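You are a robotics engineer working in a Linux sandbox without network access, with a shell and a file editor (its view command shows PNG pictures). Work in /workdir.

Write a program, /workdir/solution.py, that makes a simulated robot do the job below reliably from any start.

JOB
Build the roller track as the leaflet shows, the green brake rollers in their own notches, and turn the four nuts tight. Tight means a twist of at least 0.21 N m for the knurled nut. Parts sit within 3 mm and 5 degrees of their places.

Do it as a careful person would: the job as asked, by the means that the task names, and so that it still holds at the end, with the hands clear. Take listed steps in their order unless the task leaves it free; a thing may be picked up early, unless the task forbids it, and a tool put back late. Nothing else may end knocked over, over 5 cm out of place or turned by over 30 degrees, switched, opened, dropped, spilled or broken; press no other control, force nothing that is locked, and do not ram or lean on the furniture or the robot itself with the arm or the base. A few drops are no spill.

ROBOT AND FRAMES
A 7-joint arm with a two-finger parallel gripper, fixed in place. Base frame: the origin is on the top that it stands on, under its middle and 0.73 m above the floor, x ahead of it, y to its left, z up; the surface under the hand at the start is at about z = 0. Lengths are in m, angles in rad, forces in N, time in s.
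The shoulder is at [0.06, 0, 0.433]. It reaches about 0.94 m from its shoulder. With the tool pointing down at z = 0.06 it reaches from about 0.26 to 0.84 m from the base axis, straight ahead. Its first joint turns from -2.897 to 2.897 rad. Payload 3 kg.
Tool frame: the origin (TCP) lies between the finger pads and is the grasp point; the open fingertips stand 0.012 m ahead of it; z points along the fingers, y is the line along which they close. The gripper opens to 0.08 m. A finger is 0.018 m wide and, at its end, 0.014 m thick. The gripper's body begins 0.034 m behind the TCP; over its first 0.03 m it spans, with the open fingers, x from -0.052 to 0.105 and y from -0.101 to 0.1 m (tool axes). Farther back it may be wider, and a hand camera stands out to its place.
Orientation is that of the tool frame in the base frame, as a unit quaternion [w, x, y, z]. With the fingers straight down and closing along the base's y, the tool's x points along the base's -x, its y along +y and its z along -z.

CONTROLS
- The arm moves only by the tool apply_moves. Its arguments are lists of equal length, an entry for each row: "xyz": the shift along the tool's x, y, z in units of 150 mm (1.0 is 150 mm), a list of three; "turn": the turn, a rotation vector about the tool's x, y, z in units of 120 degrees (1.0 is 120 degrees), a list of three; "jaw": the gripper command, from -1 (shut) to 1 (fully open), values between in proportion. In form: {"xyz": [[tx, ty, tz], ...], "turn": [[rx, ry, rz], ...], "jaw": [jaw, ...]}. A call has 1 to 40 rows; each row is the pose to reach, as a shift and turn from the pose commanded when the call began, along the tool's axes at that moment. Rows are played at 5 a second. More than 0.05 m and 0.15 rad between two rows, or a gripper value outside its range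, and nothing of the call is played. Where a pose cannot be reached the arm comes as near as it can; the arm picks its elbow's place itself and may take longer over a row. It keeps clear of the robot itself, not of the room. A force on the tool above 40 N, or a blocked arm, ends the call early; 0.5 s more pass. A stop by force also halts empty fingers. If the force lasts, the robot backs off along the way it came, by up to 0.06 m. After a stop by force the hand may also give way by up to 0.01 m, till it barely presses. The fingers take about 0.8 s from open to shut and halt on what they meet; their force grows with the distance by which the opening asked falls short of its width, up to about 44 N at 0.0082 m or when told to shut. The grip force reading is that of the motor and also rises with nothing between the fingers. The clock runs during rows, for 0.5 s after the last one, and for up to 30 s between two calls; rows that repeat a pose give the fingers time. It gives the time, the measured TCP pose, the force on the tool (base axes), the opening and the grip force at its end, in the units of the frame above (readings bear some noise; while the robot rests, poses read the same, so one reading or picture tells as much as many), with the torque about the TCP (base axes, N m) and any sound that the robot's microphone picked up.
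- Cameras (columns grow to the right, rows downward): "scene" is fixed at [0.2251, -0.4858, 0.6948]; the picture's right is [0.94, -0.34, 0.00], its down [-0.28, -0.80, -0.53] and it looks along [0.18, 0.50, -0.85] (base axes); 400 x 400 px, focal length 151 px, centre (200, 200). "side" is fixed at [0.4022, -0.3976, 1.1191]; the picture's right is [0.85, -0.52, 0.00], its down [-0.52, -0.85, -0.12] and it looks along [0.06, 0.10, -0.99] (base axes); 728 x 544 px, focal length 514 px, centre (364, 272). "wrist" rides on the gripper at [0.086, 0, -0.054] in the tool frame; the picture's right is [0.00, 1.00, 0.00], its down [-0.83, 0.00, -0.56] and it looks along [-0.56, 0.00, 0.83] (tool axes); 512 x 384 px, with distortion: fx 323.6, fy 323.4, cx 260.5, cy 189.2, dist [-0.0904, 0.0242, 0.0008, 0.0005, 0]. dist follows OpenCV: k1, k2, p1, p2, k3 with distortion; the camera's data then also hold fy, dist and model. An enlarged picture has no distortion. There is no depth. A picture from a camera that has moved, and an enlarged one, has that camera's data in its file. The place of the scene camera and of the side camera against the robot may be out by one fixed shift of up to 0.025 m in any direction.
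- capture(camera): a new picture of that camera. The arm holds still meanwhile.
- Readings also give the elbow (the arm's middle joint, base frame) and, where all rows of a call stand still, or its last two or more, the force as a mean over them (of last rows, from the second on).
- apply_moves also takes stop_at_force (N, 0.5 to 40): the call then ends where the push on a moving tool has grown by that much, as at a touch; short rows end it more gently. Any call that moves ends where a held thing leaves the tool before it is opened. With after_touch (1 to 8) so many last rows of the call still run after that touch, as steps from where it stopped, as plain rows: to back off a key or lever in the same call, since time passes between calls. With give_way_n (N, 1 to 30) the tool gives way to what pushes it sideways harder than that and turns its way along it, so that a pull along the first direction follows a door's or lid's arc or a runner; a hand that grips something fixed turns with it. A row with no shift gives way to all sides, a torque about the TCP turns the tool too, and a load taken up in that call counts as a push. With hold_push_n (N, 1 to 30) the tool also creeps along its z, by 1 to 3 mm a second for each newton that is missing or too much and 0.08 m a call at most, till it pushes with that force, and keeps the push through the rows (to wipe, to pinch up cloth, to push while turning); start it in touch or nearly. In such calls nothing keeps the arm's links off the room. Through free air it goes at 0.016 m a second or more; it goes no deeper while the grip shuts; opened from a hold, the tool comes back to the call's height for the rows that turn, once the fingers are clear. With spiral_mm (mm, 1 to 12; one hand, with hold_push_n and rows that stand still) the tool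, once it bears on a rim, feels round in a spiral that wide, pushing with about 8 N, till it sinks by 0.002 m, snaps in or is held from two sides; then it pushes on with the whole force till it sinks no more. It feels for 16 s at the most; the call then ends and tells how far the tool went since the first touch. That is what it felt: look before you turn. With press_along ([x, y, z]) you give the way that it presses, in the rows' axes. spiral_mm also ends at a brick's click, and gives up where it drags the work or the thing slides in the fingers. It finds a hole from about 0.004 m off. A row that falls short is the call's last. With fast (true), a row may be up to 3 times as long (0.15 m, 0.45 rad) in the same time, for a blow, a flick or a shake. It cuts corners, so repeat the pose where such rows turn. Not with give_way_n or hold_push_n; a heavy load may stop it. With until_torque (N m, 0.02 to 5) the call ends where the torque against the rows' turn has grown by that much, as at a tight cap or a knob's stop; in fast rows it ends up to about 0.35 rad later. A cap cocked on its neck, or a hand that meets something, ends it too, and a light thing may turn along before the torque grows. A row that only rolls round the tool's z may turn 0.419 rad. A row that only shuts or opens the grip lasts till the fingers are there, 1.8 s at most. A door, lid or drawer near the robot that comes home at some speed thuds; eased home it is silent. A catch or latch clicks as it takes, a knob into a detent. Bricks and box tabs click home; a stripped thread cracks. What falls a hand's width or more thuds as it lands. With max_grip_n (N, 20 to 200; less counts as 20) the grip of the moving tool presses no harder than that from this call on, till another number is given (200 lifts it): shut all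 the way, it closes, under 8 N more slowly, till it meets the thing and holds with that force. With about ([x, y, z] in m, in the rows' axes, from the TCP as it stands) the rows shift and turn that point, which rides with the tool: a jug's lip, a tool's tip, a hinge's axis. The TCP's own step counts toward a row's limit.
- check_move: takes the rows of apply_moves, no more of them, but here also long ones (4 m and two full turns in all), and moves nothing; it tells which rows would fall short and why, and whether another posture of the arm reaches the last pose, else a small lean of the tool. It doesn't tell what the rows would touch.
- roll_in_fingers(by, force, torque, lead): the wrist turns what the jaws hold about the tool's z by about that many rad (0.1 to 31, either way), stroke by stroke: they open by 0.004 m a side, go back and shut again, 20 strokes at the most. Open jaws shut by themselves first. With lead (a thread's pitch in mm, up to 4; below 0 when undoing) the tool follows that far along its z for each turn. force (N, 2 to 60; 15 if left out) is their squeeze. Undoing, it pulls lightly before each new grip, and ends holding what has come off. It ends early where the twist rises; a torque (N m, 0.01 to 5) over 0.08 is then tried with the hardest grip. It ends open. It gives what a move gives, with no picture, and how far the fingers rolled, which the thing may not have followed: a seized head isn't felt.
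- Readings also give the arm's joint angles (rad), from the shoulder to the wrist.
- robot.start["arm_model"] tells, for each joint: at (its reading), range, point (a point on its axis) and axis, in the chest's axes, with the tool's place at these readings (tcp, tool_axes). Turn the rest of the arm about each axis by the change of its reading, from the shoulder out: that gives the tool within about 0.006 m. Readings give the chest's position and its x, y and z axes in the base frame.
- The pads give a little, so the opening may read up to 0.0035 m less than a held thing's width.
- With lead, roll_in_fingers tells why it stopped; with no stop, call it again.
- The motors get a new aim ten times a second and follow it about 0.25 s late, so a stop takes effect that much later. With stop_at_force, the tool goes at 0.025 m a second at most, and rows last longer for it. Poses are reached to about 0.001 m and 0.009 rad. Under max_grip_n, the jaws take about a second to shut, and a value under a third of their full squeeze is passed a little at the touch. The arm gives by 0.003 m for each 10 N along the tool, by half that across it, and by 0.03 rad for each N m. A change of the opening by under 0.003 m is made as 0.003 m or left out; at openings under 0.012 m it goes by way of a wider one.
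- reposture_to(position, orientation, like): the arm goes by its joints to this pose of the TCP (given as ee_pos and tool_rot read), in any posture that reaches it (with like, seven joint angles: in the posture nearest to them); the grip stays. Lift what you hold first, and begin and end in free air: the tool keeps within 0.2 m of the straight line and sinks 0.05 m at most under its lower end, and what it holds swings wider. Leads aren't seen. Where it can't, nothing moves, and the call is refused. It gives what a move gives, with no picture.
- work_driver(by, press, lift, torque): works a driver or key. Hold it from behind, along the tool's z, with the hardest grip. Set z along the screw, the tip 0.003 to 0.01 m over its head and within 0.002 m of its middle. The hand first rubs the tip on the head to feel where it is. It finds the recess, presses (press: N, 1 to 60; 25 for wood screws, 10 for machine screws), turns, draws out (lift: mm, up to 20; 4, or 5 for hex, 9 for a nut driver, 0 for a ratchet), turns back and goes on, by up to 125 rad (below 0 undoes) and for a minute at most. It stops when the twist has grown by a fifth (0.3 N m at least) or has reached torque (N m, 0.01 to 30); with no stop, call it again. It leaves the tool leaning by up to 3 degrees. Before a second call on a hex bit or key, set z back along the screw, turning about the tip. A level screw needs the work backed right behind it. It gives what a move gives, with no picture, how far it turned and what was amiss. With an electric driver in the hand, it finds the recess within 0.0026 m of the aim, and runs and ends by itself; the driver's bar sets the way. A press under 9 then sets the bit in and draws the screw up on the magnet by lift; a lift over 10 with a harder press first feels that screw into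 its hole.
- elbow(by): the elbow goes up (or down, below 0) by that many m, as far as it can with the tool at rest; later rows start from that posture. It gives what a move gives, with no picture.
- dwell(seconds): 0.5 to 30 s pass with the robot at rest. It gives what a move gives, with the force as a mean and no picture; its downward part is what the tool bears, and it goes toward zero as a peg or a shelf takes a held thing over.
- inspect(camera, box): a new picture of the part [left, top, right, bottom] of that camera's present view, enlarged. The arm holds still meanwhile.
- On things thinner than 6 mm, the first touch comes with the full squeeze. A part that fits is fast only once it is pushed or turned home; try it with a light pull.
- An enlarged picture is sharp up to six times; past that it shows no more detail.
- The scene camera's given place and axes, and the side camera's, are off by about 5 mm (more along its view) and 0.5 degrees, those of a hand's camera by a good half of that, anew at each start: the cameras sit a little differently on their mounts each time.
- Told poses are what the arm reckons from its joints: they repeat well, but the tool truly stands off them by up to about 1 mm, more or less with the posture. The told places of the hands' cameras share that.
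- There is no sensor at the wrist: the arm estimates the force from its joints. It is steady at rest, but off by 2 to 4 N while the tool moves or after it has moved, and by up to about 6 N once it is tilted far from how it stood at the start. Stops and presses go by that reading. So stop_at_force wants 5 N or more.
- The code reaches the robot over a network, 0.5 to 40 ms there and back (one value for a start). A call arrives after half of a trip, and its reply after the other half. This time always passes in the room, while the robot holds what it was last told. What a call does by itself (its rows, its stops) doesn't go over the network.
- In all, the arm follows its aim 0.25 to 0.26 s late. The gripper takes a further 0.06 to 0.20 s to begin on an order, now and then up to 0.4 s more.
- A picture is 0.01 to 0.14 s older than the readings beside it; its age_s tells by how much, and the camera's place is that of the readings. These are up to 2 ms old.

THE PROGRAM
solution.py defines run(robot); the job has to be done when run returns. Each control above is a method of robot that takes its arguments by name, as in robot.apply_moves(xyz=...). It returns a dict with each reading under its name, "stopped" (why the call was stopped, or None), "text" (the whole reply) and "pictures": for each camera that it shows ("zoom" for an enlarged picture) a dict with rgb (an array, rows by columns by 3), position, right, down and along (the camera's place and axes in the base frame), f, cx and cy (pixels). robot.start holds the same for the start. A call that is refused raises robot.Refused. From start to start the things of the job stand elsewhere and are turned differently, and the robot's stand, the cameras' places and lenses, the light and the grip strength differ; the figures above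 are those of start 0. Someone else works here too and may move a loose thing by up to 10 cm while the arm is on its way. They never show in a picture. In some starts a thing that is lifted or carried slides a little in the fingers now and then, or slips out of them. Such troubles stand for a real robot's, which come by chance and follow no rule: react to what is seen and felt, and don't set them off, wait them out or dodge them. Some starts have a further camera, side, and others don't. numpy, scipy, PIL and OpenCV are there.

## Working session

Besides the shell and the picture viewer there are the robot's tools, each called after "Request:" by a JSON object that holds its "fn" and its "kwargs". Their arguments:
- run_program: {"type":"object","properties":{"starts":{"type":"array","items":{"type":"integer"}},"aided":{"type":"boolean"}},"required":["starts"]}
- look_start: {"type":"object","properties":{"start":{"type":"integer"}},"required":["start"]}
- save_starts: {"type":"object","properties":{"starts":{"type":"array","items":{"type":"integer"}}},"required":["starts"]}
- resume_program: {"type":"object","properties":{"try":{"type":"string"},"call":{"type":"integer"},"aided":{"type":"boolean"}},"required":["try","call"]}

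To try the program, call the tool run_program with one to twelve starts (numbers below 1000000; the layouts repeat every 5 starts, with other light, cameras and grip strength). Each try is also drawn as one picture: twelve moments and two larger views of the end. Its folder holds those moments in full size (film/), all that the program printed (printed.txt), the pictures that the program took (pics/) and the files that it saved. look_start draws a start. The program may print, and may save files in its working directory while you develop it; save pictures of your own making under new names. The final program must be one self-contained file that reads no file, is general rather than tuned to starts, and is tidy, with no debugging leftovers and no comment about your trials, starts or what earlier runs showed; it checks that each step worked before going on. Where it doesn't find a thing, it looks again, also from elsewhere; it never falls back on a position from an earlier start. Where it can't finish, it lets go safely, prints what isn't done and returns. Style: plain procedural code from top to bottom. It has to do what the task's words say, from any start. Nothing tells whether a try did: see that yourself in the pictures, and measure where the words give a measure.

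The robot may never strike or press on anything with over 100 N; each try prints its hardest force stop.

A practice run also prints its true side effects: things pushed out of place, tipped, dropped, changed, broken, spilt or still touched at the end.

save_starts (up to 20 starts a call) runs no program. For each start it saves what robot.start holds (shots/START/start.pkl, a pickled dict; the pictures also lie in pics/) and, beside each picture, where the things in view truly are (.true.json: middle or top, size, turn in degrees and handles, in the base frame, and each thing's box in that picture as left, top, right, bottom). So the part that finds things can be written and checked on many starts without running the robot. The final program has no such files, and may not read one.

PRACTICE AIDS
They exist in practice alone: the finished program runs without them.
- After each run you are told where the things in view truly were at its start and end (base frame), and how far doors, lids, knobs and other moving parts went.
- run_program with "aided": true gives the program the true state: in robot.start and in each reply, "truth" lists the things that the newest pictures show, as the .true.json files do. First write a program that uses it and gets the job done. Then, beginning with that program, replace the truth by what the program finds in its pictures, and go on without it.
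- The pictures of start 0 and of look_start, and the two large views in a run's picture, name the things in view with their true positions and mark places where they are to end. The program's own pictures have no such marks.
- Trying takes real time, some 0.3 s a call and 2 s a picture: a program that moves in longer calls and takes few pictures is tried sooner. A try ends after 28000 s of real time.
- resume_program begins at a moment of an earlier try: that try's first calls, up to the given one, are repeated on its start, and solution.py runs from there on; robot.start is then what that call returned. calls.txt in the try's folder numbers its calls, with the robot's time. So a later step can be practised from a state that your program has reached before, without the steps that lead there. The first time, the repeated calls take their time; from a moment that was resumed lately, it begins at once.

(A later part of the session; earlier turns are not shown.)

```bash
cd /workdir; cat build.sh; wc -l dev/p*.py; cat dev/p1_geo.py dev/p3_move.py
```

```text
#!/bin/bash
# build.sh [dbg [trial.py [statefile]]]
cd /workdir
cat dev/p1_geo.py dev/p2_see.py dev/p3_move.py dev/p4_job.py > solution.py
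if [ "$1" = dbg ]; then cat dev/dbg.py >> solution.py
  [ -n "$2" ] && cat "$2" >> solution.py
  [ -n "$3" ] && echo "STATE = '$(base64 -w0 $3)'" >> solution.py
fi
python3 -m pyflakes solution.py 2>/dev/null | head; python3 -c "import ast;ast.parse(open('solution.py').read())"
  236 dev/p1_geo.py
  530 dev/p2_see.py
  169 dev/p3_move.py
  579 dev/p4_job.py
 1514 total
"""Builds the roller track of the leaflet: rollers and end stop, then the rails, then the nuts.

Things are found by fitting simple solid models to the edges in the hand camera's pictures.
Poses are 4 x 4 matrices in the base frame; lengths are in m and angles in rad.
"""
import contextlib
import itertools

import cv2
import numpy as np
from scipy.spatial.transform import Rotation

inv = np.linalg.inv
norm = np.linalg.norm
QUARTER = np.pi / 2


# ---------------------------------------------------------------- geometry

def pose(place=(0, 0, 0), turn=(0, 0, 0)):
    T = np.eye(4)
    T[:3, :3] = cv2.Rodrigues(np.array(turn, float))[0]
    T[:3, 3] = place
    return T


def level(place, yaw=0.0):
    return pose(place, (0, 0, yaw))


def raised(T, height):
    return pose((0, 0, height)) @ T


def backed(tool, by):
    return tool @ pose((0, 0, -by))


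def apply(T, points):
    return np.asarray(points, float) @ T[:3, :3].T + T[:3, 3]


def difference(A, B):
    """The shift and the turn that lead from A to B, in A's axes."""
    D = inv(A) @ B
    return D[:3, 3], Rotation.from_matrix(D[:3, :3]).as_rotvec()


def distance(A, B):
    return norm(A[:3, 3] - B[:3, 3])


def heading(T):
    return np.arctan2(T[1, 0], T[0, 0])


def between(a, b):
    """The pose midway between two points, with its x toward the second."""
    x, y, z = b - a
    return level((a + b) / 2, np.arctan2(y, x)) @ pose(turn=(0, -np.arctan2(z, np.hypot(x, y)), 0))


def both_ways(*amounts):
    return [0] + [sign * amount for amount in amounts for sign in (1, -1)]


def box(x, y, z, bevel=0.0):
    """The corners of a box with the given extents."""
    corners = np.array(list(itertools.product(x, y, z)), float)
    if not bevel:
        return corners
    inward = np.sign(corners.mean(0) - corners) * bevel
    return np.vstack([corners + inward * keep for keep in 1 - np.eye(3)])


def drum(rings, axis):
    """The corners of a round solid, given as (radius, place along the axis) pairs."""
    a = np.linspace(0, 2 * np.pi, 48, endpoint=False)
    corners = [np.c_[r * np.cos(a), r * np.sin(a), np.full(len(a), at)] for r, at in rings]
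    return np.roll(np.vstack(corners), axis + 1, axis=1)


def dots(solids, spacing):
    """Points spread through these boxes."""
    points = []
    for solid in solids:
        axes = [np.linspace(a, b, 2 + int((b - a) / spacing)) for a, b in zip(solid.min(0), solid.max(0))]
        points.append(np.array(list(itertools.product(*axes))))
    return np.vstack(points)


def blocks(T, solids, is_round=False, margin=0.0):
    """Solids as obstacles, boxes or else cylinders along x: for each, the way into its axes and half its size."""
    way = inv(T)
    return [(pose(-(s.min(0) + s.max(0)) / 2) @ way, np.ptp(s, axis=0) / 2 + margin, is_round) for s in solids]


def among(obstacles, points):
    """These points in the axes of each obstacle, with the obstacles' half sizes and whether they are round."""
    way, half, is_round = (np.array(column) for column in zip(*obstacles))
    return points @ way[:, :3, :3].transpose(0, 2, 1) + way[:, None, :3, 3], half[:, None], is_round


def gaps(points, obstacles):
    """The distance from each obstacle to each of these points; below zero inside it."""
    local, half, is_round = among(obstacles, points)
    out = np.abs(local) - half
    out[is_round, :, 1] = norm(local[is_round, :, 1:], axis=2) - half[is_round, :, 1]
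    out[is_round, :, 2] = -1
    return norm(np.maximum(out, 0), axis=2) + np.minimum(out.max(2), 0)


def clearance(points, obstacles):
    return gaps(points, obstacles).min()


def near(T, obstacles, within):
    return list(itertools.compress(obstacles, gaps(T[None, :3, 3], obstacles)[:, 0] < within)) if obstacles else []


def hidden(eye, points, obstacles):
    """Tells which points lie behind an obstacle."""
    local, half, is_round = among(obstacles, np.vstack([eye, points]))
    start = local[:, :1]
    ray = local[:, 1:] - start + 1e-12
    a, b = (-half - start) / ray, (half - start) / ray
    enter = np.maximum(np.minimum(a, b).max(2), 0)
    leave = np.minimum(np.maximum(a, b).min(2), 1 - 0.002 / norm(ray, axis=2))
    start, ray = start[..., 1:], ray[..., 1:]
    nearest = start + ray * np.clip(-(start * ray).sum(2) / (ray * ray).sum(2), enter, leave)[..., None]
    return ((enter < leave) & (~is_round[:, None] | (norm(nearest, axis=2) < half[..., 1]))).any(0)


# ---------------------------------------------------------------- the kit

SIDES = (-1, 1)
DARK = (-0.35, -0.35, -0.35)
WALL_TOP = 0.045
STUD_TOP = 0.0752
STUDS = list(itertools.product((-0.186, 0.186), (-0.081, 0.081)))
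NOTCHES = 0.1337 - 0.04187 * np.arange(8)  # counted from the end stop's slot
SLOT = 0.1637
THREAD = 0.007  # how far a nut runs down its stud
PITCH = 0.001
TIGHT = 0.21
SWING = 0.9  # how far the hand may turn either way over a stud, with the leaflet behind it

# A part's origin is its middle; x runs along it and z is up. The fingers close along its y.
#   tint:    weighs the logarithms of red, green and blue so that it outscores its surroundings
#   marks:   dark discs on it (holes, bearings), each with the way it faces
#   nest:    the piece of tray or holder that stands round it
#   rest:    the height of its middle as it is laid out
#   heights: the heights at which its ends may lie after a fall, and lies: the ways it may then be turned
#   rise:    where it is held, above its middle
#   entry:   how deep it goes into its seat, and drop: from how high above that it may be let go
#   play, stray, slide: how far a guess at its pose may be out: as laid out, after a fall, in the fingers
#   blur:    the least slide in the fingers that the camera can tell
FRAME = dict(
    name='frame', colour='blue', tint=(-1, 0, 1), size=(0.43, 0.19), marks=[],
    solids=[box((-0.2, 0.2), (s * 0.07, s * 0.0918), (0, WALL_TOP), 0.0003) for s in SIDES]
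    + [box(x, (-0.075, 0.075), (0, 0.012), 0.0003) for x in ((-0.2, -0.176), (-0.022, 0.002), (0.176, 0.2))]
    + [box((s * 0.185, s * 0.222), (-0.0122, 0.0122), (0, 0.004), 0.0003) for s in SIDES])

STEEL = dict(
    name='steel roller', colour='grey', tint=None, size=(0.162, 0.026),
    solids=[drum([(r, s * x) for s in SIDES for r, x in ((0.013, 0.0635), (0.0115, 0.0665))], 0),
            drum([(r, s * x) for s in SIDES for r, x in ((0.004, 0.08), (0.003, 0.081))], 0)],
    marks=[(drum([(0.011, s * 0.0665)], 0), (s, 0, 0)) for s in SIDES],
    nest=[box((s * 0.07, s * 0.089), (-0.023, 0.023), (-0.026, 0.004)) for s in SIDES]
    + [box((-0.07, 0.07), (-0.019, 0.019), (-0.026, -0.02))],
    rest=0.026, heights=(0.012, 0.036, 0.06), lies=[pose()], rise=0.004, entry=0.013, drop=0.005,
    play=(0.02, 0.02, 0.0045, 0, 0.025, 0.2), stray=(0.02, 0.02, 0.015, 0, 0.15, 0.2),
    slide=(0.005, 0.002, 0.005, 0, 0.1, 0.015), blur=0.0035)

GREEN = dict(STEEL, name='green roller', colour='green')

STOP = dict(
    name='end stop', colour='red', tint=(1, -1, 0), size=(0.163, 0.0075), marks=[],
    solids=[box((-0.0676, 0.0676), (-0.00375, 0.00375), (-0.033, 0.033), 0.0004),
            box((-0.0815, 0.0815), (-0.00375, 0.00375), (-0.033, -0.0036), 0.0004)],
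    nest=[box((-0.055, 0.055), (-0.016, 0.016), (-0.038, -0.013))],
    rest=0.038, heights=(0.01, 0.035, 0.06),
    lies=[pose(turn=(roll, 0, 0)) for roll in both_ways(0.5, 1, QUARTER, 2.1)], rise=0.026, entry=0.03, drop=0.015,
    play=(0.02, 0.02, 0.0015, 0.05, 0.01, 0.2), stray=(0.02, 0.02, 0.015, 0.25, 0.15, 0.2),
    slide=(0.005, 0.001, 0.005, 0, 0.1, 0.01), blur=0.003)

RAIL = dict(
    name='rail', colour='yellow', tint=(1, 0, -1), size=(0.4, 0.02), nest=[],
    solids=[box((-0.2, 0.2), (-0.01, 0.01), (-0.009, 0.009), 0.0005)],
    marks=[(drum([(0.0036, 0.009)], 2) + (s * 0.186, 0, 0), (0, 0, 1)) for s in SIDES],
    rest=0.009, heights=(0.009, 0.032, 0.056, 0.08, 0.105), lies=[pose()],
    rise=0.0085, entry=0.0305, drop=0.004,
    play=(0.03, 0.02, 0.0006, 0, 0.0015, 0.2), stray=(0.03, 0.02, 0.015, 0.03, 0.1, 0.2),
    slide=(0, 0.001, 0.005, 0, 0.1, 0.01), blur=0.0)

NUT = dict(
    name='nut', colour='yellow', tint=(1, 0, -1), size=(0.028, 0.028), nest=[],
    solids=[drum([(0.0125, -0.0041), (0.0131, -0.0033), (0.0131, 0.0075), (0.0124, 0.0087)], 2),
            drum([(0.0091, -0.0083), (0.0091, 0)], 2)],
    marks=[(drum([(0.0033, 0.0087)], 2), (0, 0, 1)), (drum([(0.0033, -0.0083)], 2), (0, 0, -1))],
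    rest=0.0087, heights=(0.011, 0.033, 0.055),
    lies=[pose(), pose(turn=(0, np.pi, 0))]
    + [level((0, 0, 0), k * np.pi / 4) @ pose(turn=(0, QUARTER, 0)) for k in range(8)],
    rise=0.007, entry=0.006, drop=0.003,
    play=(0.02, 0.02, 0.0006, 0, 0, 0), stray=(0.01, 0.01, 0.01, 0.25, 0.25, 0),
    slide=(0.001, 0.001, 0.004, 0, 0.025, 0), blur=0.002)

BENCH_TOP = blocks(pose(), [box((-2, 2), (-2, 2), (-1, 0))])

# The robot: its shoulder and its stand, and its hand in the tool's axes.
SHOULDER = np.array([0.06, 0, 0.433])
STAND = blocks(pose(), [box((-0.21, 0.15), (-0.115, 0.115), (0, 0.1)), box((-0.22, 0.159), (-0.124, 0.124), (0.06, 0.105))])
CAMERA = pose((0.086, 0, -0.054), (0, -0.597, 0))
LENS_IN_CAMERA_AXES = np.array([0, -0.0408, -0.093])
HAND = np.vstack([dots([box((-0.021, 0.021), (-0.101, 0.101), (-0.06, -0.034)),
                        box((-0.031, 0.031), (-0.101, 0.101), (-0.1, -0.06)),
                        box((-0.052, -0.02), (-0.017, 0.017), (-0.09, -0.041))], 0.012),
                  apply(CAMERA, dots([box((-0.0125, 0.0125), (-0.012, 0.012), (-0.025, 0))], 0.008))])
DOWN = np.diag([-1.0, 1.0, -1.0, 1.0])
YAWS = (-1.85, 1.9)  # the ways the hand can face all over the bench, given its last joint's range


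def finger_solids(opening):
    half = opening / 2
    return ([box((-0.009, 0.009), (s * half, s * (half + 0.014)), (-0.01, 0.012)) for s in SIDES]
            + [box((-0.011, 0.011), (s * (half + 0.002), s * (half + y)), (-0.034, z))
               for s in SIDES for y, z in ((0.02, -0.008), (0.028, -0.016))])


def is_roller(part):
    return part is STEEL or part is GREEN


# What the robot knows at present: its last readings, the cameras' corrections, the things seen.
now = dict(jaw=1.0, mount=np.eye(4), white={}, held=None, loose=[], placed=[], nests=[])



# ---------------------------------------------------------------- moving

def note(reply):
    w, x, y, z = reply['tool_rot']
    now['tool'] = pose(reply['ee_pos'], Rotation.from_quat([x, y, z, w]).as_rotvec())
    now['width'], now['reply'] = reply['width'], reply
    return reply


def hand(place, yaw, tilt=0.0):
    """The tool pointing down, its camera facing along yaw; tilt turns the camera further down."""
    return level(place, yaw) @ pose(turn=(0, tilt, 0)) @ DOWN


def facing(tool):
    return heading(tool @ DOWN)


def viewpoint(target, away, yaw, tilt=0.0):
    """The tool pose from which the camera has a target in the middle of its picture."""
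    return hand(target - apply(hand((0, 0, 0), yaw, tilt) @ CAMERA, (0, 0, away)), yaw, tilt)


def from_wrist(tool):
    """How far the shoulder lies from the wrist joint: across the tool's axis, and back along it."""
    x, y, z = apply(inv(tool), SHOULDER)
    return np.hypot(x, y) - 0.088, -z - 0.207


def span(tool):
    """The distance from the shoulder to the wrist; the elbow's range allows 0.213 to 0.72."""
    return np.hypot(*from_wrist(tool))


def strain(tool):
    """Grows as a pose, or the way down to it, nears the ends of the elbow's and the wrist's ranges."""
    bend = np.arctan2(*from_wrist(tool))
    return 20 * max(0.0, 0.232 - span(backed(tool, 0.035))) + 8 * max(0.0, 0.76 - bend)


def within_reach(tool):
    """The pose moved out or in, till the arm is neither folded nor stretched and the hand is off its base."""
    outward = (tool[:3, 3] - SHOULDER) * (1, 1, 0)
    outward /= norm(outward)
    for _ in range(100):
        if 0.228 < span(tool) < 0.705 and norm(apply(tool, HAND)[:, :2], axis=1).min() > 0.145:
            break
        tool = pose(outward * (0.003 if span(tool) < 0.6 else -0.003)) @ tool
    return tool


def rows_through(start, stations, step):
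    rows = []
    for station in stations:
        shift, turn = difference(start, station)
        count = max(1, int(np.ceil(max(norm(shift) / step, norm(turn) / 0.135))))
        rows += [start @ pose(shift * k / count, turn * k / count) for k in range(1, count + 1)]
        start = station
    return rows


def as_rows(start, rows):
    steps = [difference(start, row) for row in rows]
    return dict(xyz=[(shift / 0.15).tolist() for shift, _ in steps],
                turn=[(turn / np.radians(120)).tolist() for _, turn in steps], jaw=[now['jaw']] * len(rows))


def move(robot, *stations, step=0.04, **options):
    """Moves the tool on straight lines through these poses; tells why it stopped, if it did."""
    start = now['tool']
    rows = rows_through(start, stations, step)
    while rows:
        reply = note(robot.apply_moves(**as_rows(start, rows[:40]), **options))
        if reply['stopped']:
            break
        start, rows = rows[:40][-1], rows[40:]
    return reply['stopped']


def settle(robot, goal):
    """Corrects the tool's pose till it is as near to the goal as the arm can aim."""
    for attempt in range(5):
        shift, turn = difference(now['tool'], goal)
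        ease = 1 + attempt / 8
        if norm(shift[:2]) < 0.0006 * ease and abs(shift[2]) < 0.0012 and np.abs(turn).max() < 0.005 * ease:
            break
        if move(robot, now['tool'] @ pose(shift, turn * (np.abs(turn) > 0.004)), step=0.02):
            return False
    return distance(now['tool'], goal) < 0.003


def clear_height():
    """The tool's height at which the fingers and what they hold pass over the work."""
    part = now['held'] and now['held']['part']
    below = part['rise'] - part['solids'][0][:, 2].min() if part else 0.012
    return 0.095 + below


def over(tool):
    return raised(tool, max(0.0, clear_height() - tool[2, 3]))


def route(goal):
    """Up, across and down to the goal, round the places and the turns that the arm cannot reach."""
    stations = [over(now['tool']), over(goal), goal]
    yaws = [facing(station) for station in stations[:2]]
    if np.ptp(yaws) > 2.5:
        stations.insert(1, hand((now['tool'][:3, 3] + goal[:3, 3]) / 2, np.mean(yaws)))
        stations[1] = over(stations[1])
    return [within_reach(row) for row in rows_through(now['tool'], stations, 0.035)[:-1]] + [goal]


def travel(robot, goal):
    """Goes over the work to a pose; if the arm's posture bars the way, backs away from its base first."""
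    carrying = now['held'] is not None
    for _ in range(3):
        move(robot, *route(goal))
        shift, turn = difference(now['tool'], goal)
        if norm(shift) < 0.006 and norm(turn) < 0.04:
            return True
        if carrying and not holding():
            return False
        outward = (now['tool'][:3, 3] - SHOULDER) * (1, 1, 0)
        move(robot, within_reach(over(pose(outward * (0.4 / norm(outward) - 1) / 2) @ now['tool'])))
        untwist(robot)
    return False


def untwist(robot):
    """With the upper arm near upright the first and third joints can wind against each other; this unwinds them."""
    reply = now['reply']
    first, second, third, *others = reply['joint angles']
    if abs(second) < 0.35 and abs(third) > 0.35:
        with contextlib.suppress(robot.Refused):
            like = [first + third, second * np.cos(third), 0, *others]
            note(robot.reposture_to(position=reply['ee_pos'], orientation=reply['tool_rot'], like=like))


def reachable(robot, *stations):
    rows = route(stations[0])
    rows = rows[:-3][::1 + len(rows) // 30] + rows[-3:] + list(stations[1:])
    return 'short' not in robot.check_move(**as_rows(now['tool'], rows))['text']


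def jaw_for(opening):
    return float(np.clip(opening / 0.04 - 1, -1, 1))


def jaws(robot, opening):
    if jaw_for(opening) != now['jaw']:
        now['jaw'] = jaw_for(opening)
        move(robot, now['tool'])


def holding():
    """Tells from the opening whether the fingers still have the part."""
    part = now['held'] and now['held']['part']
    return bool(part) and -0.004 < now['width'] - part['size'][1] < (0.062 if part is STOP else 0.003)


def lower(robot, height, step=0.001):
    """Lowers the tool gently till it touches or has reached a height."""
    return move(robot, raised(now['tool'], height - now['tool'][2, 3]), step=step, stop_at_force=9)


def pressing_down(force):
    return dict(hold_push_n=force, press_along=(-now['tool'][2, :3]).tolist())
```

```bash
cd /workdir; cat dev/p4_job.py
```

```text
# ---------------------------------------------------------------- finding things

# Views of the bench: the point looked at (along the frame and behind it), the distance and the tilt.
NEAR_VIEWS = [(0.33, -0.07, 0.4, 0.45), (0, -0.05, 0.45, 0.45), (-0.3, -0.05, 0.33, 0), (-0.46, -0.1, 0.33, 0)]
FAR_VIEWS = [(-0.37, -0.3, 0.42, 0.45), (0, -0.35, 0.42, 0.45), (0.25, -0.28, 0.4, 0.45), (0, 0.05, 0.3, 0.2)]


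def on_bench(along, back, height=0.0):
    return apply(bench(), (along, back, height))


def look_at(robot, target, away, yaw, tilt=0.0):
    """A picture of a target, from as near to the place asked for as the leaflet and the arm's reach allow."""
    tool = viewpoint(target, away, yaw, tilt)
    while clearance(apply(tool, HAND), leaflet()) < 0.015:
        tool = pose(-0.005 * bench()[:3, 1]) @ tool
    travel(robot, within_reach(tool))
    untwist(robot)
    return look(robot)


def frames_in(view):
    return [raised(between(*guess), -0.02) for guess in guesses(view, FRAME, 0.02, [])]


def find_frame(robot):
    """Finds the frame and, from several sides of it, calibrates the hand camera."""
    hints = [T[:3, 3] for T in frames_in(look(robot, 'scene'))]
    sweep = [np.array([np.cos(a), np.sin(a), 0]) * 0.55 for a in (-0.4, -1.0, 0.2, 0.8)]
    sides = ((0.08, 0.3, -2.3, 0.3), (-0.05, 0.24, -QUARTER, 0), (0.1, 0.22, 0, 0), (-0.11, 0.22, 0, 0))
    for place in hints + sweep:
        tool = within_reach(viewpoint(place, 0.45, QUARTER, 0.45))
        move(robot, *[raised(T, max(0.0, 0.38 - T[2, 3])) for T in (now['tool'], tool)])
        views = [look(robot)]
        for rough in frames_in(views[0]):
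            now['frame'], agreement = fit(views[:1], FRAME, rough, (0.03, 0.03, 0.01, 0, 0, 0.1))
            if agreement < 0.5:
                continue
            now['ahead'] = heading(now['frame']) % np.pi - QUARTER
            now['ahead'] += np.pi if now['ahead'] < YAWS[1] - np.pi else 0
            for along, away, turn, tilt in sides:
                views.append(look_at(robot, on_bench(along, 0, 0.03), away, now['ahead'] + turn, tilt))
            flips = [level((*now['frame'][:2, 3], 0), heading(now['frame']) + turn) for turn in (0, np.pi)]
            best = max(flips, key=lambda T: calibrate(views, T)[1])
            now['frame'], agreement = calibrate(views, best)
            if agreement > 0.8:
                return True
            now['mount'] = np.eye(4)
            break
    return False


def read_leaflet(robot):
    """The notches of the green rollers, counted from the end stop."""
    for along, back, away, turn in ((0, 0.23, 0.42, 0), (0.15, 0.2, 0.36, 0.2), (-0.15, 0.2, 0.36, -0.2), (0.3, 0.3, 0.5, -0.5)):
        view = look_at(robot, on_bench(along, back, 0.12), away, now['ahead'] + turn)
        for uv in drawings(view)[:4]:
            notches = read_drawing(look_closer(robot, view, uv))
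            if notches:
                return notches
    return None


def survey(robot):
    """Looks over the bench for the loose parts."""
    for along, back, away, tilt in NEAR_VIEWS:
        take_stock(look_at(robot, on_bench(along, back), away, now['ahead'], tilt), [STEEL, GREEN, STOP, RAIL, NUT])


def loose(part):
    return [T for kind, T in now['loose'] if kind is part]


def forget(part, T):
    now['loose'] = [(kind, U) for kind, U in now['loose'] if kind is not part or not overlap(part, T, U)]


def next_of(part):
    """The loose part to fetch next: from the frame outward, those near the robot late and fallen ones last."""
    def rank(T):
        return not at_rest(part, T), distance(T, now['frame']) - 0.5 * norm(T[:2, 3] - SHOULDER[:2])
    return min(loose(part), key=rank)


def turned_for_hand(part, T, liked):
    """Of the poses that look the same for a part, the one that the hand takes best, facing near liked."""
    turns = [liked - heading(T)] if part is NUT else [0, np.pi]
    options = [T @ level((0, 0, 0), turn) for turn in turns]
    return min(options, key=lambda U: abs(heading(U) - liked) + (0 if YAWS[0] < heading(U) < YAWS[1] else 9))


def overlook(robot, part, T, side=None):
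    """A picture of a whole part from above its near end and to one side of it."""
    liked = now['ahead'] - (0 if part is NUT else 0.7)
    T = level(T[:3, 3], liked if part is NUT else liked + (heading(T) - liked + QUARTER) % np.pi - QUARTER)
    if side is None:
        to_frame, to_robot = np.sign(apply(inv(T), [now['frame'][:3, 3], SHOULDER])[:, 1])
        side = -0.05 * to_frame if part is RAIL else 0.09 * to_frame if part is STOP else -0.04 * to_robot
    eye = apply(T, (-part['size'][0] / 2 - 0.045, side, max(0.18, 0.6 * part['size'][0])))
    return look_at(robot, eye, 0, np.clip(heading(T), *YAWS))


def locate(robot, part, hint):
    """The pose of a part that lies near the hint as it was laid out, and a close picture of it."""
    for _ in range(3):
        view = overlook(robot, part, hint)
        forget(part, hint)
        known = loose(part)
        take_stock(view, [part])
        new = [T for T in loose(part) if not any(overlap(part, T, U) for U in known)]
        if not new:
            break
        found = min(new, key=lambda T: distance(T, hint))
        if distance(found, hint) < 0.025 and in_sight(view, ends(part, found)):
            forget(part, found)
            return found, [view]
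        hint = found
    return None, None


def examine(robot, part, hint):
    """The pose of a part that may lie anyhow near the hint, and pictures of it from above and from both sides."""
    length = part['size'][0]
    for _ in range(3):
        views = [overlook(robot, part, hint, side * (0.055 + 0.1 * length)) for side in (-1, 0, 1)]
        found = detect_astray(views, part, hint, 0.05 + length / 4, 0.45)
        if not found:
            break
        end_shows = any(in_sight(view, end[None]) for view in views for end in ends(part, found[0]))
        if distance(found[0], hint) < 0.04 and end_shows:
            return found[0], views
        hint = found[0]
    return None, None


def search(robot, part, hint):
    """Like examine, for a part that has fallen or been moved: looks round the hint, then all over the bench."""
    hint = level((*hint[:2, 3], np.median(part['heights'])))
    aims = [(hint[:3, 3], 0.28 + part['size'][0] / 2, now['ahead'] + turn, 0) for turn in (0, -1.2)]
    aims += [(on_bench(along, back), away, now['ahead'], tilt) for along, back, away, tilt in NEAR_VIEWS + FAR_VIEWS]
    for aim_at in aims:
        sightings = detect_astray([look_at(robot, *aim_at)], part, hint, 1.5, 0.35)[:3]
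        for sighting in sorted(sightings, key=lambda T: distance(T, hint)):
            found, views = examine(robot, part, sighting)
            if found is not None:
                return found, views
    return None, None


# ---------------------------------------------------------------- picking up and setting down

def in_fingers(part, held):
    """A held part's pose in the tool's axes, centred and squared by the fingers."""
    axis = held[:3, 2] if part is NUT else held[:3, 0] * -np.sign(held[0, 0])
    pitch = np.arctan2(-axis[0], -axis[2]) if part is NUT else np.arctan2(axis[2], -axis[0])
    return pose(held[:3, 3] * (1, 0, 1)) @ DOWN @ pose(turn=(0, pitch, 0))


def upright_tilt(held):
    """The hand's tilt that brings a held nut as near to upright as it can, and the nut's tilt then."""
    pitch = np.arctan2(-held[0, 2], -held[2, 2])
    tilt = np.clip(-pitch, -0.5, 0.8)
    return tilt, abs(pitch + tilt)


def nut_grips(T):
    """The ways to take a nut; steep ones reach in under the robot's stand, or turn a fallen nut over."""
    turns = np.radians(np.arange(0, 360, 5 if abs(T[2, 2]) > 0.95 else 180))
    for yaw, tilt in itertools.product(np.arctan2(T[1, 2], T[0, 2]) + turns, both_ways(0.15, 0.3, 0.4, 0.5, 0.6) + [0.7, 0.8]):
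        for short in (0.004, 0.008, 0.0105) if abs(tilt) > 0.2 else [0]:
            place = apply(level(T[:3, 3], yaw), (short * np.sign(tilt), 0, NUT['rise'] + 0.004 * abs(tilt)))
            tool = hand(place, yaw, tilt)
            yield 2 * abs(tilt) + 50 * short + 6 * max(0.3, upright_tilt(inv(tool) @ T)[1]), tool, NUT['size'][1]


def stop_grips(T):
    """The ways to take the end stop: by its faces, which the closing fingers turn square, or else by its edges."""
    for turn, tilt in itertools.product((0, np.pi), both_ways(0.15, 0.3)):
        for lean in both_ways(0.2, 0.4, 0.55, 0.7, 0.8, 0.9):
            top = T @ level((0, 0, 0.0235), turn) @ pose(turn=(lean, 0, 0))
            tool = top @ hand((0, 0, 0.012 - 0.0095 * np.cos(lean)), 0, tilt)
            yield abs(lean) + 2 * abs(tilt) + 2 * (1 + tool[2, 2]), tool, STOP['size'][1] + 0.02 * abs(np.sin(lean))
        for shift in both_ways(0.02, 0.04):
            flat = T @ level((shift, 0, 0), turn) @ pose(turn=(QUARTER, 0, 0))
            for face in (flat, flat @ pose(turn=(0, np.pi, 0))):
                yield 3 + 2 * abs(tilt) + 3 * abs(shift), face @ hand((0, 0, 0.0093), 0, tilt), 0.066


def long_grips(part, T):
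    """The ways to take a rail, also off its middle, or a roller, also at a slant."""
    leans, tilts, shifts, lifts = [0], [0], both_ways(0.02, 0.036, 0.05, 0.07), (0, 0.003)
    if is_roller(part):
        leans, tilts = both_ways(0.12, 0.25, 0.38, 0.46, 0.54), both_ways(0.12, 0.2, 0.28)
        shifts, lifts = [0], (0, 0.004, 0.0065)
    for turn, lean, tilt, shift, lift in itertools.product((0, np.pi), leans, tilts, shifts, lifts):
        tool = T @ level((shift, 0, lift), turn) @ pose(turn=(lean, 0, 0)) @ hand((0, 0, part['rise']), 0, tilt)
        yield abs(lean) + 2 * abs(tilt) + 3 * abs(shift) + 7000 * lift ** 2, tool, part['size'][1]


def room_for(tool, opening, around):
    """How far the hand stays from these obstacles."""
    around = near(tool, around, 0.15) + BENCH_TOP
    fingers = dots(finger_solids(opening), 0.008)
    return min(clearance(apply(tool, HAND), around) - 0.002, clearance(apply(tool, fingers), around))


def park(robot):
    """Goes up in front of the frame, where the arm's joints are far from their ends."""
    travel(robot, within_reach(hand(on_bench(0, -0.12, 0.25), now['ahead'] - QUARTER)))


def handiest(robot, options, around):
    """Of (cost, tool's pose, width) options, the best that has room and can be reached, and the opening for it."""
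    options = [option for option in options if YAWS[0] < facing(option[1]) < YAWS[1] and option[1][2, 2] < -0.6]
    ranked, rooms = [], {}
    for k, (cost, tool, width) in enumerate(options):
        cost += strain(tool) + 0.05 * abs(facing(tool) - now['ahead'] + 0.4)
        for spare, room in [*itertools.product((0.012, 0.007, 0.004), (0.002, 0)), (0.004, -0.003)]:
            ranked.append((cost + 0.0006 / spare - 60 * room, k, width + spare, room))
    for _ in range(2):
        refused = set()
        for _, k, opening, room in sorted(ranked):
            tool = options[k][1]
            if k in refused or len(refused) > 150:
                continue
            if (k, opening) not in rooms:
                rooms[k, opening] = room_for(tool, opening, around + STAND)
            if rooms[k, opening] > room:
                if reachable(robot, backed(tool, 0.035), tool):
                    return tool, opening
                refused.add(k)
        if refused:
            park(robot)
    return None, None


def drag_clear(robot, part, T):
    """Presses the shut fingers on a part that cannot be gripped, and drags it a little toward open ground."""
    body, around = apply(T, dots(part['solids'], 0.01)), obstacles()
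    top = T[:3, 3] + (0, 0, np.ptp(part['solids'][0], axis=0).min() / 2 + 0.012)
    turns = np.arange(0, 2 * np.pi, np.pi / 8)
    options = [(abs(tilt), hand(top, heading(T) + turn, tilt), 0) for turn in turns for tilt in both_ways(0.3, 0.6)]
    goal = handiest(robot, options, around)[0]
    ways = [apply(level((0, 0, 0), heading(T) + turn), (0.016 if part is NUT else 0.03, 0, 0)) for turn in turns]
    way = max(ways, key=lambda way: sum(np.minimum(gaps(body + way * k, around + STAND).min(0), 0.02).mean() for k in (0.5, 1)))
    jaws(robot, 0)
    if goal is not None and travel(robot, raised(goal, 0.035)):
        lower(robot, goal[2, 3] - 0.006, step=0.003)
        move(robot, *[now['tool']] * 4, pose(way) @ now['tool'], step=0.003, **pressing_down(8))
        move(robot, over(now['tool']), step=0.015)


def pick(robot, part, expected, views):
    """Takes a located part, after a last look from just above it; tells whether the fingers have it."""
    around = obstacles()
    options = nut_grips(expected) if part is NUT else stop_grips(expected) if part is STOP else long_grips(part, expected)
    goal, opening = handiest(robot, options, around)
    if goal is None:
        if not nest_round(part, expected):
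            drag_clear(robot, part, expected)
        return False
    hover = next((by for by in (0.035, 0.05) if room_for(backed(goal, by), 0.08, around) > 0.002), 0.07)
    if not travel(robot, backed(goal, hover)):
        return False
    if span(goal) > 0.68:
        note(robot.elbow(by=0.1))
    view = look(robot)
    if at_rest(part, expected) and not hidden(view['camera'][:3, 3], expected[None, :3, 3], around).any():
        start = level((*expected[:2, 3], part['rest']), heading(expected))
        T, agreement = fit([view], part, start, np.multiply(part['play'], (1, 1, 0, 1, 0, 1)), around, 0.006)
    else:
        T, agreement = fit(views + [view], part, expected, part['stray'], around, 0.004)
        T = supported(part, T)
    if agreement < (0.35 if distance(T, expected) < 0.004 else 0.6):
        return False
    goal = pose(T[:3, 3] - expected[:3, 3]) @ goal if part is NUT else T @ inv(expected) @ goal
    jaws(robot, opening)
    settle(robot, backed(goal, 0.03))
    deeper = max(0.0, (inv(goal) @ T)[2, 3] - part['rise']) if is_roller(part) else 0.0
    move(robot, backed(goal, -deeper), step=0.004, stop_at_force=9)
    blocked = distance(now['tool'], backed(goal, -deeper)) > 0.004 + deeper
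    if not blocked:
        jaws(robot, 0)
        held = inv(now['tool']) @ T
        now['held'] = dict(part=part, pose=held if now['width'] > 0.05 else in_fingers(part, held))
        if holding():
            move(robot, raised(now['tool'], 0.012), backed(raised(now['tool'], 0.012), 0.02))
        if holding():
            return True
        now['held'] = None
        jaws(robot, max(opening, now['width'] + 0.006))
    move(robot, backed(now['tool'], hover))
    if blocked and not nest_round(part, T):
        drag_clear(robot, part, T)
    return False


def let_go(robot):
    """Opens the fingers just enough, and draws them straight out."""
    part = now['held']['part']
    jaws(robot, max(part['size'][1], now['width']) + (0.004 if is_roller(part) else 0.009))
    now['held'] = None
    move(robot, backed(now['tool'], 0.03), step=0.015)
    jaws(robot, 0.08)


def resting_places():
    """The ways to set the held part down: into an empty nest, or upright on the free bench where the rails lay.

    The end stop, if held by its edges, is laid on the last two rollers, its top edge standing out for a finger.
    """
    part, held, width = now['held']['part'], now['held']['pose'], now['width']
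    if width > 0.05:
        flat = now['frame'] @ level((NOTCHES[-1] + 0.009, 0, 0.053)) @ pose(turn=(0, -QUARTER, 0))
        yield from ((0, flat @ level((0, 0, 0), side * QUARTER) @ inv(held), width) for side in SIDES)
        return
    body, around = dots(part['solids'], 0.01), obstacles()
    turns = np.arange(0, 2 * np.pi, np.pi / 4 if part is NUT else np.pi)
    for kind, T in now['nests'] + now['loose']:
        T, usable = level((*T[:2, 3], kind['rest']), heading(T)), at_rest(kind, T)
        if usable and part['nest'] and kind['size'] == part['size'] and not any(overlap(part, T, U) for U in loose(kind)):
            yield from ((0, T @ level((0, 0, 0), turn) @ inv(held), width) for turn in turns)
        if usable and kind is RAIL:
            for along, across, turn in itertools.product(both_ways(0.06, 0.12), both_ways(0.03, 0.06), turns):
                tool = hand(apply(T, (along, across, 0)), heading(T) + turn, upright_tilt(held)[0])
                tool = raised(tool, -apply(tool @ held, np.vstack(part['solids']))[:, 2].min())
                if clearance(apply(tool @ held, body), around) > 0.03:
                    yield 1 + abs(np.sin(turn)) + abs(norm(tool[:2, 3]) - 0.55) + 4 * abs(across), tool, width


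def set_down(robot):
    """Sets the held part down where it can be gripped anew, and tells where it is left."""
    part = now['held']['part']
    goal = handiest(robot, resting_places(), obstacles())[0]
    if goal is None:
        goal = raised(now['tool'], -now['tool'][2, 3])
    elif travel(robot, raised(goal, part['entry'] + 0.01)) and holding():
        settle(robot, raised(goal, part['entry'] + 0.01))
    if holding():
        lower(robot, goal[2, 3] - 0.003, step=0.002)
    place = now['tool'] @ now['held']['pose']
    let_go(robot)
    return place


def roll_over(robot):
    """Rolls the rail under the hand over one edge, with a fingertip pressed on its top near that edge."""
    jaws(robot, 0.045)
    edge = level((*now['tool'][:2, 3], 0), facing(now['tool'])) @ pose((0, 0.009, 0))
    tips = [apply(edge @ pose(turn=(-turn, 0, 0)), (0, -0.0035, 0.02)) for turn in np.linspace(0, 1.2, 13)]
    arc = [hand(tip, heading(edge)) @ pose((0, -now['width'] / 2, -0.01)) for tip in tips]
    if settle(robot, raised(arc[0], 0.008)):
        move(robot, *arc, step=0.002)
    jaws(robot, 0.06)
    move(robot, raised(now['tool'], 0.04), step=0.015)


# ---------------------------------------------------------------- putting in

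def see_held(view):
    """Measures how the held part has slid or swung in the fingers."""
    part = now['held']['part']
    expected = now['tool'] @ now['held']['pose']
    for sunk, pitch in itertools.product((0, 0.01), both_ways(0.15, 0.3)):
        T, agreement = fit([view], part, raised(expected, -sunk) @ pose(turn=(0, pitch, 0)), part['slide'], slack=0.008)
        if agreement > 0.55:
            shift, turn = difference(expected, T)
            if max(norm(shift), 0.06 * norm(turn)) > part['blur']:
                now['held']['pose'] = inv(now['tool']) @ T
            return


def aim(view, seat):
    """The tool's pose that puts the held part into its seat, by a picture of both."""
    see_held(view)
    held = now['held']
    in_front = obstacles()[len(FRAME['solids']):] + blocks(now['tool'] @ held['pose'], held['part']['solids'])
    frame, agreement = fit([view], FRAME, now['frame'], (0.0002, 0.0002, 0, 0, 0, 0.0003), in_front, 0.002)
    return (frame if agreement > 0.6 else now['frame']) @ seat @ inv(held['pose'])


def feel_in(robot, part, height):
    """Presses lightly and feels round for the seat; a rail with one end on its stud swings about that end."""
    if part is not RAIL or now['tool'][2, 3] > height + 0.025:
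        move(robot, now['tool'], now['tool'], spiral_mm=3 if part is RAIL else 6, **pressing_down(12))
    if part is RAIL and holding() and now['tool'][2, 3] > height + part['drop']:
        see_held(look(robot))
        holes = apply(now['tool'] @ now['held']['pose'], [mark.mean(0) for mark, _ in part['marks']])
        pivot = holes[holes[:, 2].argmin()]
        turns = np.repeat([1, 2, 1, 0, -1, -2, -1, 0], 3) * 0.009
        move(robot, *[level(pivot, turn) @ pose(-pivot) @ now['tool'] for turn in turns], **pressing_down(12))


def insert(robot, seat):
    """Carries the held part to a seat, given in the frame's axes, and lowers it in."""
    part = now['held']['part']
    liked = now['ahead'] - (QUARTER if part is RAIL else 0)
    seat = inv(now['frame']) @ turned_for_hand(part, now['frame'] @ seat, liked)
    for _ in range(3 if part is RAIL else 2):
        if not travel(robot, within_reach(over(now['frame'] @ seat @ inv(now['held']['pose'])))) or not holding():
            return False
        goal = aim(look(robot), seat)
        above = raised(goal, part['entry'] + 0.004)
        if not move(robot, above, step=0.005, stop_at_force=15) and settle(robot, above):
            lower(robot, goal[2, 3] - part['drop'] - 0.002)
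            if holding() and now['tool'][2, 3] > goal[2, 3] + part['drop']:
                feel_in(robot, part, goal[2, 3])
            off = now['tool'][:3, 3] - goal[:3, 3]
            square = part is NUT or abs(facing(now['tool']) - facing(goal)) < 0.025
            if holding() and abs(off[2]) < part['drop'] and norm(off[:2]) < 0.006 and square:
                return True
        if not holding():
            return False
        if move(robot, raised(now['tool'], above[2, 3] - now['tool'][2, 3]), step=0.004, stop_at_force=20) and part is NUT:
            return holding()
    return False


def sits_right(robot, part, seat):
    """Checks in a picture, and failing that from farther off, that a part lies in its seat."""
    goal = now['frame'] @ seat
    play = (0.0005, 0.0005, 0.005, 0, 0, 0) if part is NUT else (0 if part is RAIL else 0.003, 0.003, 0.003, 0, 0.03, 0.03)
    others = [block for block in obstacles() if part is not NUT or clearance(goal[None, :3, 3], [block]) > 0]
    for afar in (part is STOP, True):
        view = overlook(robot, part, goal) if afar else look(robot)
        T, agreement = fit([view], dict(part, tint=None) if part is NUT else part, goal, play, others, 0.003)
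        shift, turn = difference(goal, T)
        if agreement > 0.5 and np.abs(shift).max() < (0.0025 if part is NUT else 0.004) and norm(turn) < 0.05:
            return True
    return False


def stroke_at(seat):
    """The hand's headings at both ends of a stroke; beside the end stop the fingers have room to one side only."""
    along, across = seat[:2, 3]
    if along < 0:
        return now['ahead'] + SWING, now['ahead'] - SWING
    middle = now['ahead'] - np.sign(across) * (SWING / 2 + 0.05)
    return middle + SWING / 2, middle - SWING / 2


def spin(robot, stroke):
    """One quick stroke with a light grip, for a nut that still runs freely."""
    turns = np.linspace(0, stroke, 2 + int(stroke / 0.4)).tolist()
    rows = [(turn, 0.023) for turn in turns + turns[-1:]] + [(turn, 0.036) for turn in turns[::-1] + turns[:1]]
    note(robot.apply_moves(xyz=[[0, 0, 0]] * len(rows), jaw=[jaw_for(opening) for _, opening in rows],
                           turn=[[0, 0, turn / np.radians(120)] for turn, _ in rows]))


def tighten(robot, seat):
    """Runs a nut down its stud till the twist has twice risen past what is asked, then turns it with the full grip.

    Tells whether the fingers found a nut there, and whether the twist was felt.
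    """
    first, last = stroke_at(seat)
    start = hand(apply(now['frame'] @ seat, (0, 0, 0.008)), first)
    now['held'] = None
    jaws(robot, 0.036)
    felt = 0
    for turned in np.arange(0, 80, first - last):
        move(robot, start)
        if distance(now['tool'], start) > 0.002:
            settle(robot, start)
        if distance(now['tool'], start) > 0.004:
            continue
        if turned < 0.77 * 2 * np.pi * THREAD / PITCH:
            spin(robot, first - last)
            continue
        reply = note(robot.roll_in_fingers(by=first - last, force=20, torque=1.1 * TIGHT, lead=1000 * PITCH))
        felt += 'twist' in (reply['stopped'] or '')
        if felt == 2 or now['width'] < 0.02:
            break
    move(robot, start)
    settle(robot, start)
    jaws(robot, 0)
    there = now['width'] > 0.02
    if there:
        move(robot, *[now['tool'] @ pose(turn=(0, 0, turn)) for turn in np.linspace(0.04, 0.4, 10)])
    jaws(robot, 0.036)
    move(robot, raised(now['tool'], 0.03), step=0.015)
    jaws(robot, 0.08)
    return there, felt == 2


def find(robot, part, lost):
    """The pose of the part to fetch, and pictures of it: the one that was lost at a place, or else the next."""
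    found, views = search(robot, part, lost) if lost is not None else (None, None)
    if found is not None:
        return found, views
    hint = now['frame']
    for _ in range(6):
        if found is None and loose(part):
            hint = next_of(part)
            found, views = locate(robot, part, hint)
    if found is None and lost is None:
        found, views = search(robot, part, hint)
    if found is not None and at_rest(part, found):
        now['nests'].append((part, found))
    return found, views


def install(robot, part, seat):
    """Fetches a part of this kind and fits it; what is lost on the way is looked for and fetched again."""
    goal, lost = now['frame'] @ seat, None
    for attempt in range(12):
        now['held'] = None
        jaws(robot, 0.08)
        lost, views = find(robot, part, lost)
        if lost is None:
            return False
        if not pick(robot, part, lost, views):
            if attempt % 4 == 3:
                now['loose'].append((part, lost))
                lost = None
            continue
        on_side = part is RAIL and now['width'] < 0.0184
        steep = part is NUT and now['held']['pose'][2, 2] > -0.98
        flat = now['width'] > 0.05
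        if on_side or steep or flat or not insert(robot, raised(seat, THREAD if part is NUT else 0)):
            lost = set_down(robot) if holding() else now['tool'] @ now['held']['pose']
            if on_side and lost[2, 3] < 0.013:
                roll_over(robot)
            continue
        lost = goal
        if part is NUT:
            there, tight = tighten(robot, seat)
            if there:
                seated = sits_right(robot, part, seat)
                now['placed'].append((part, goal))
                return tight and seated
        else:
            let_go(robot)
            if sits_right(robot, part, seat):
                now['placed'].append((part, goal))
                return True
    return False


# ---------------------------------------------------------------- the job

def steps(greens):
    """The leaflet's steps, each a list of parts with their seats in the frame's axes."""
    order = range(8) if max(greens) >= 3 else range(7, -1, -1)
    rollers = [(GREEN if k in greens else STEEL, level((NOTCHES[k], 0, 0.036), QUARTER)) for k in order]
    stop = [(STOP, level((SLOT, 0, 0.049), QUARTER))]
    rails = [(RAIL, level((0, s * 0.081, WALL_TOP + 0.009))) for s in SIDES]
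    rails.sort(key=lambda rail: -(inv(bench()) @ now['frame'] @ rail[1])[1, 3])
    nuts = [(NUT, level((x, y, 0.071))) for x, y in STUDS]
    return [rollers + stop, rails, nuts]


def build(robot):
    """Does the job, and tells what is left undone."""
    if not find_frame(robot):
        return ['everything, as the frame was not found']
    greens = read_leaflet(robot)
    if greens is None:
        return ['everything, as the leaflet could not be read']
    survey(robot)
    undone = []
    for step in steps(greens):
        blocked = bool(undone)
        undone += [part['name'] for part, seat in step if blocked or not install(robot, part, seat)]
    park(robot)
    return undone


def run(robot):
    note(robot.start)
    now['shapes'] = {camera: shot['rgb'].shape[:2] for camera, shot in robot.start['pictures'].items()}
    try:
        undone = build(robot)
    except robot.Refused as refusal:
        undone = [f'all that follows a refused call ({refusal})']
        if holding():
            set_down(robot)
    print('Not done: ' + ', '.join(undone) if undone else 'The track is built and its nuts are tight.')
```

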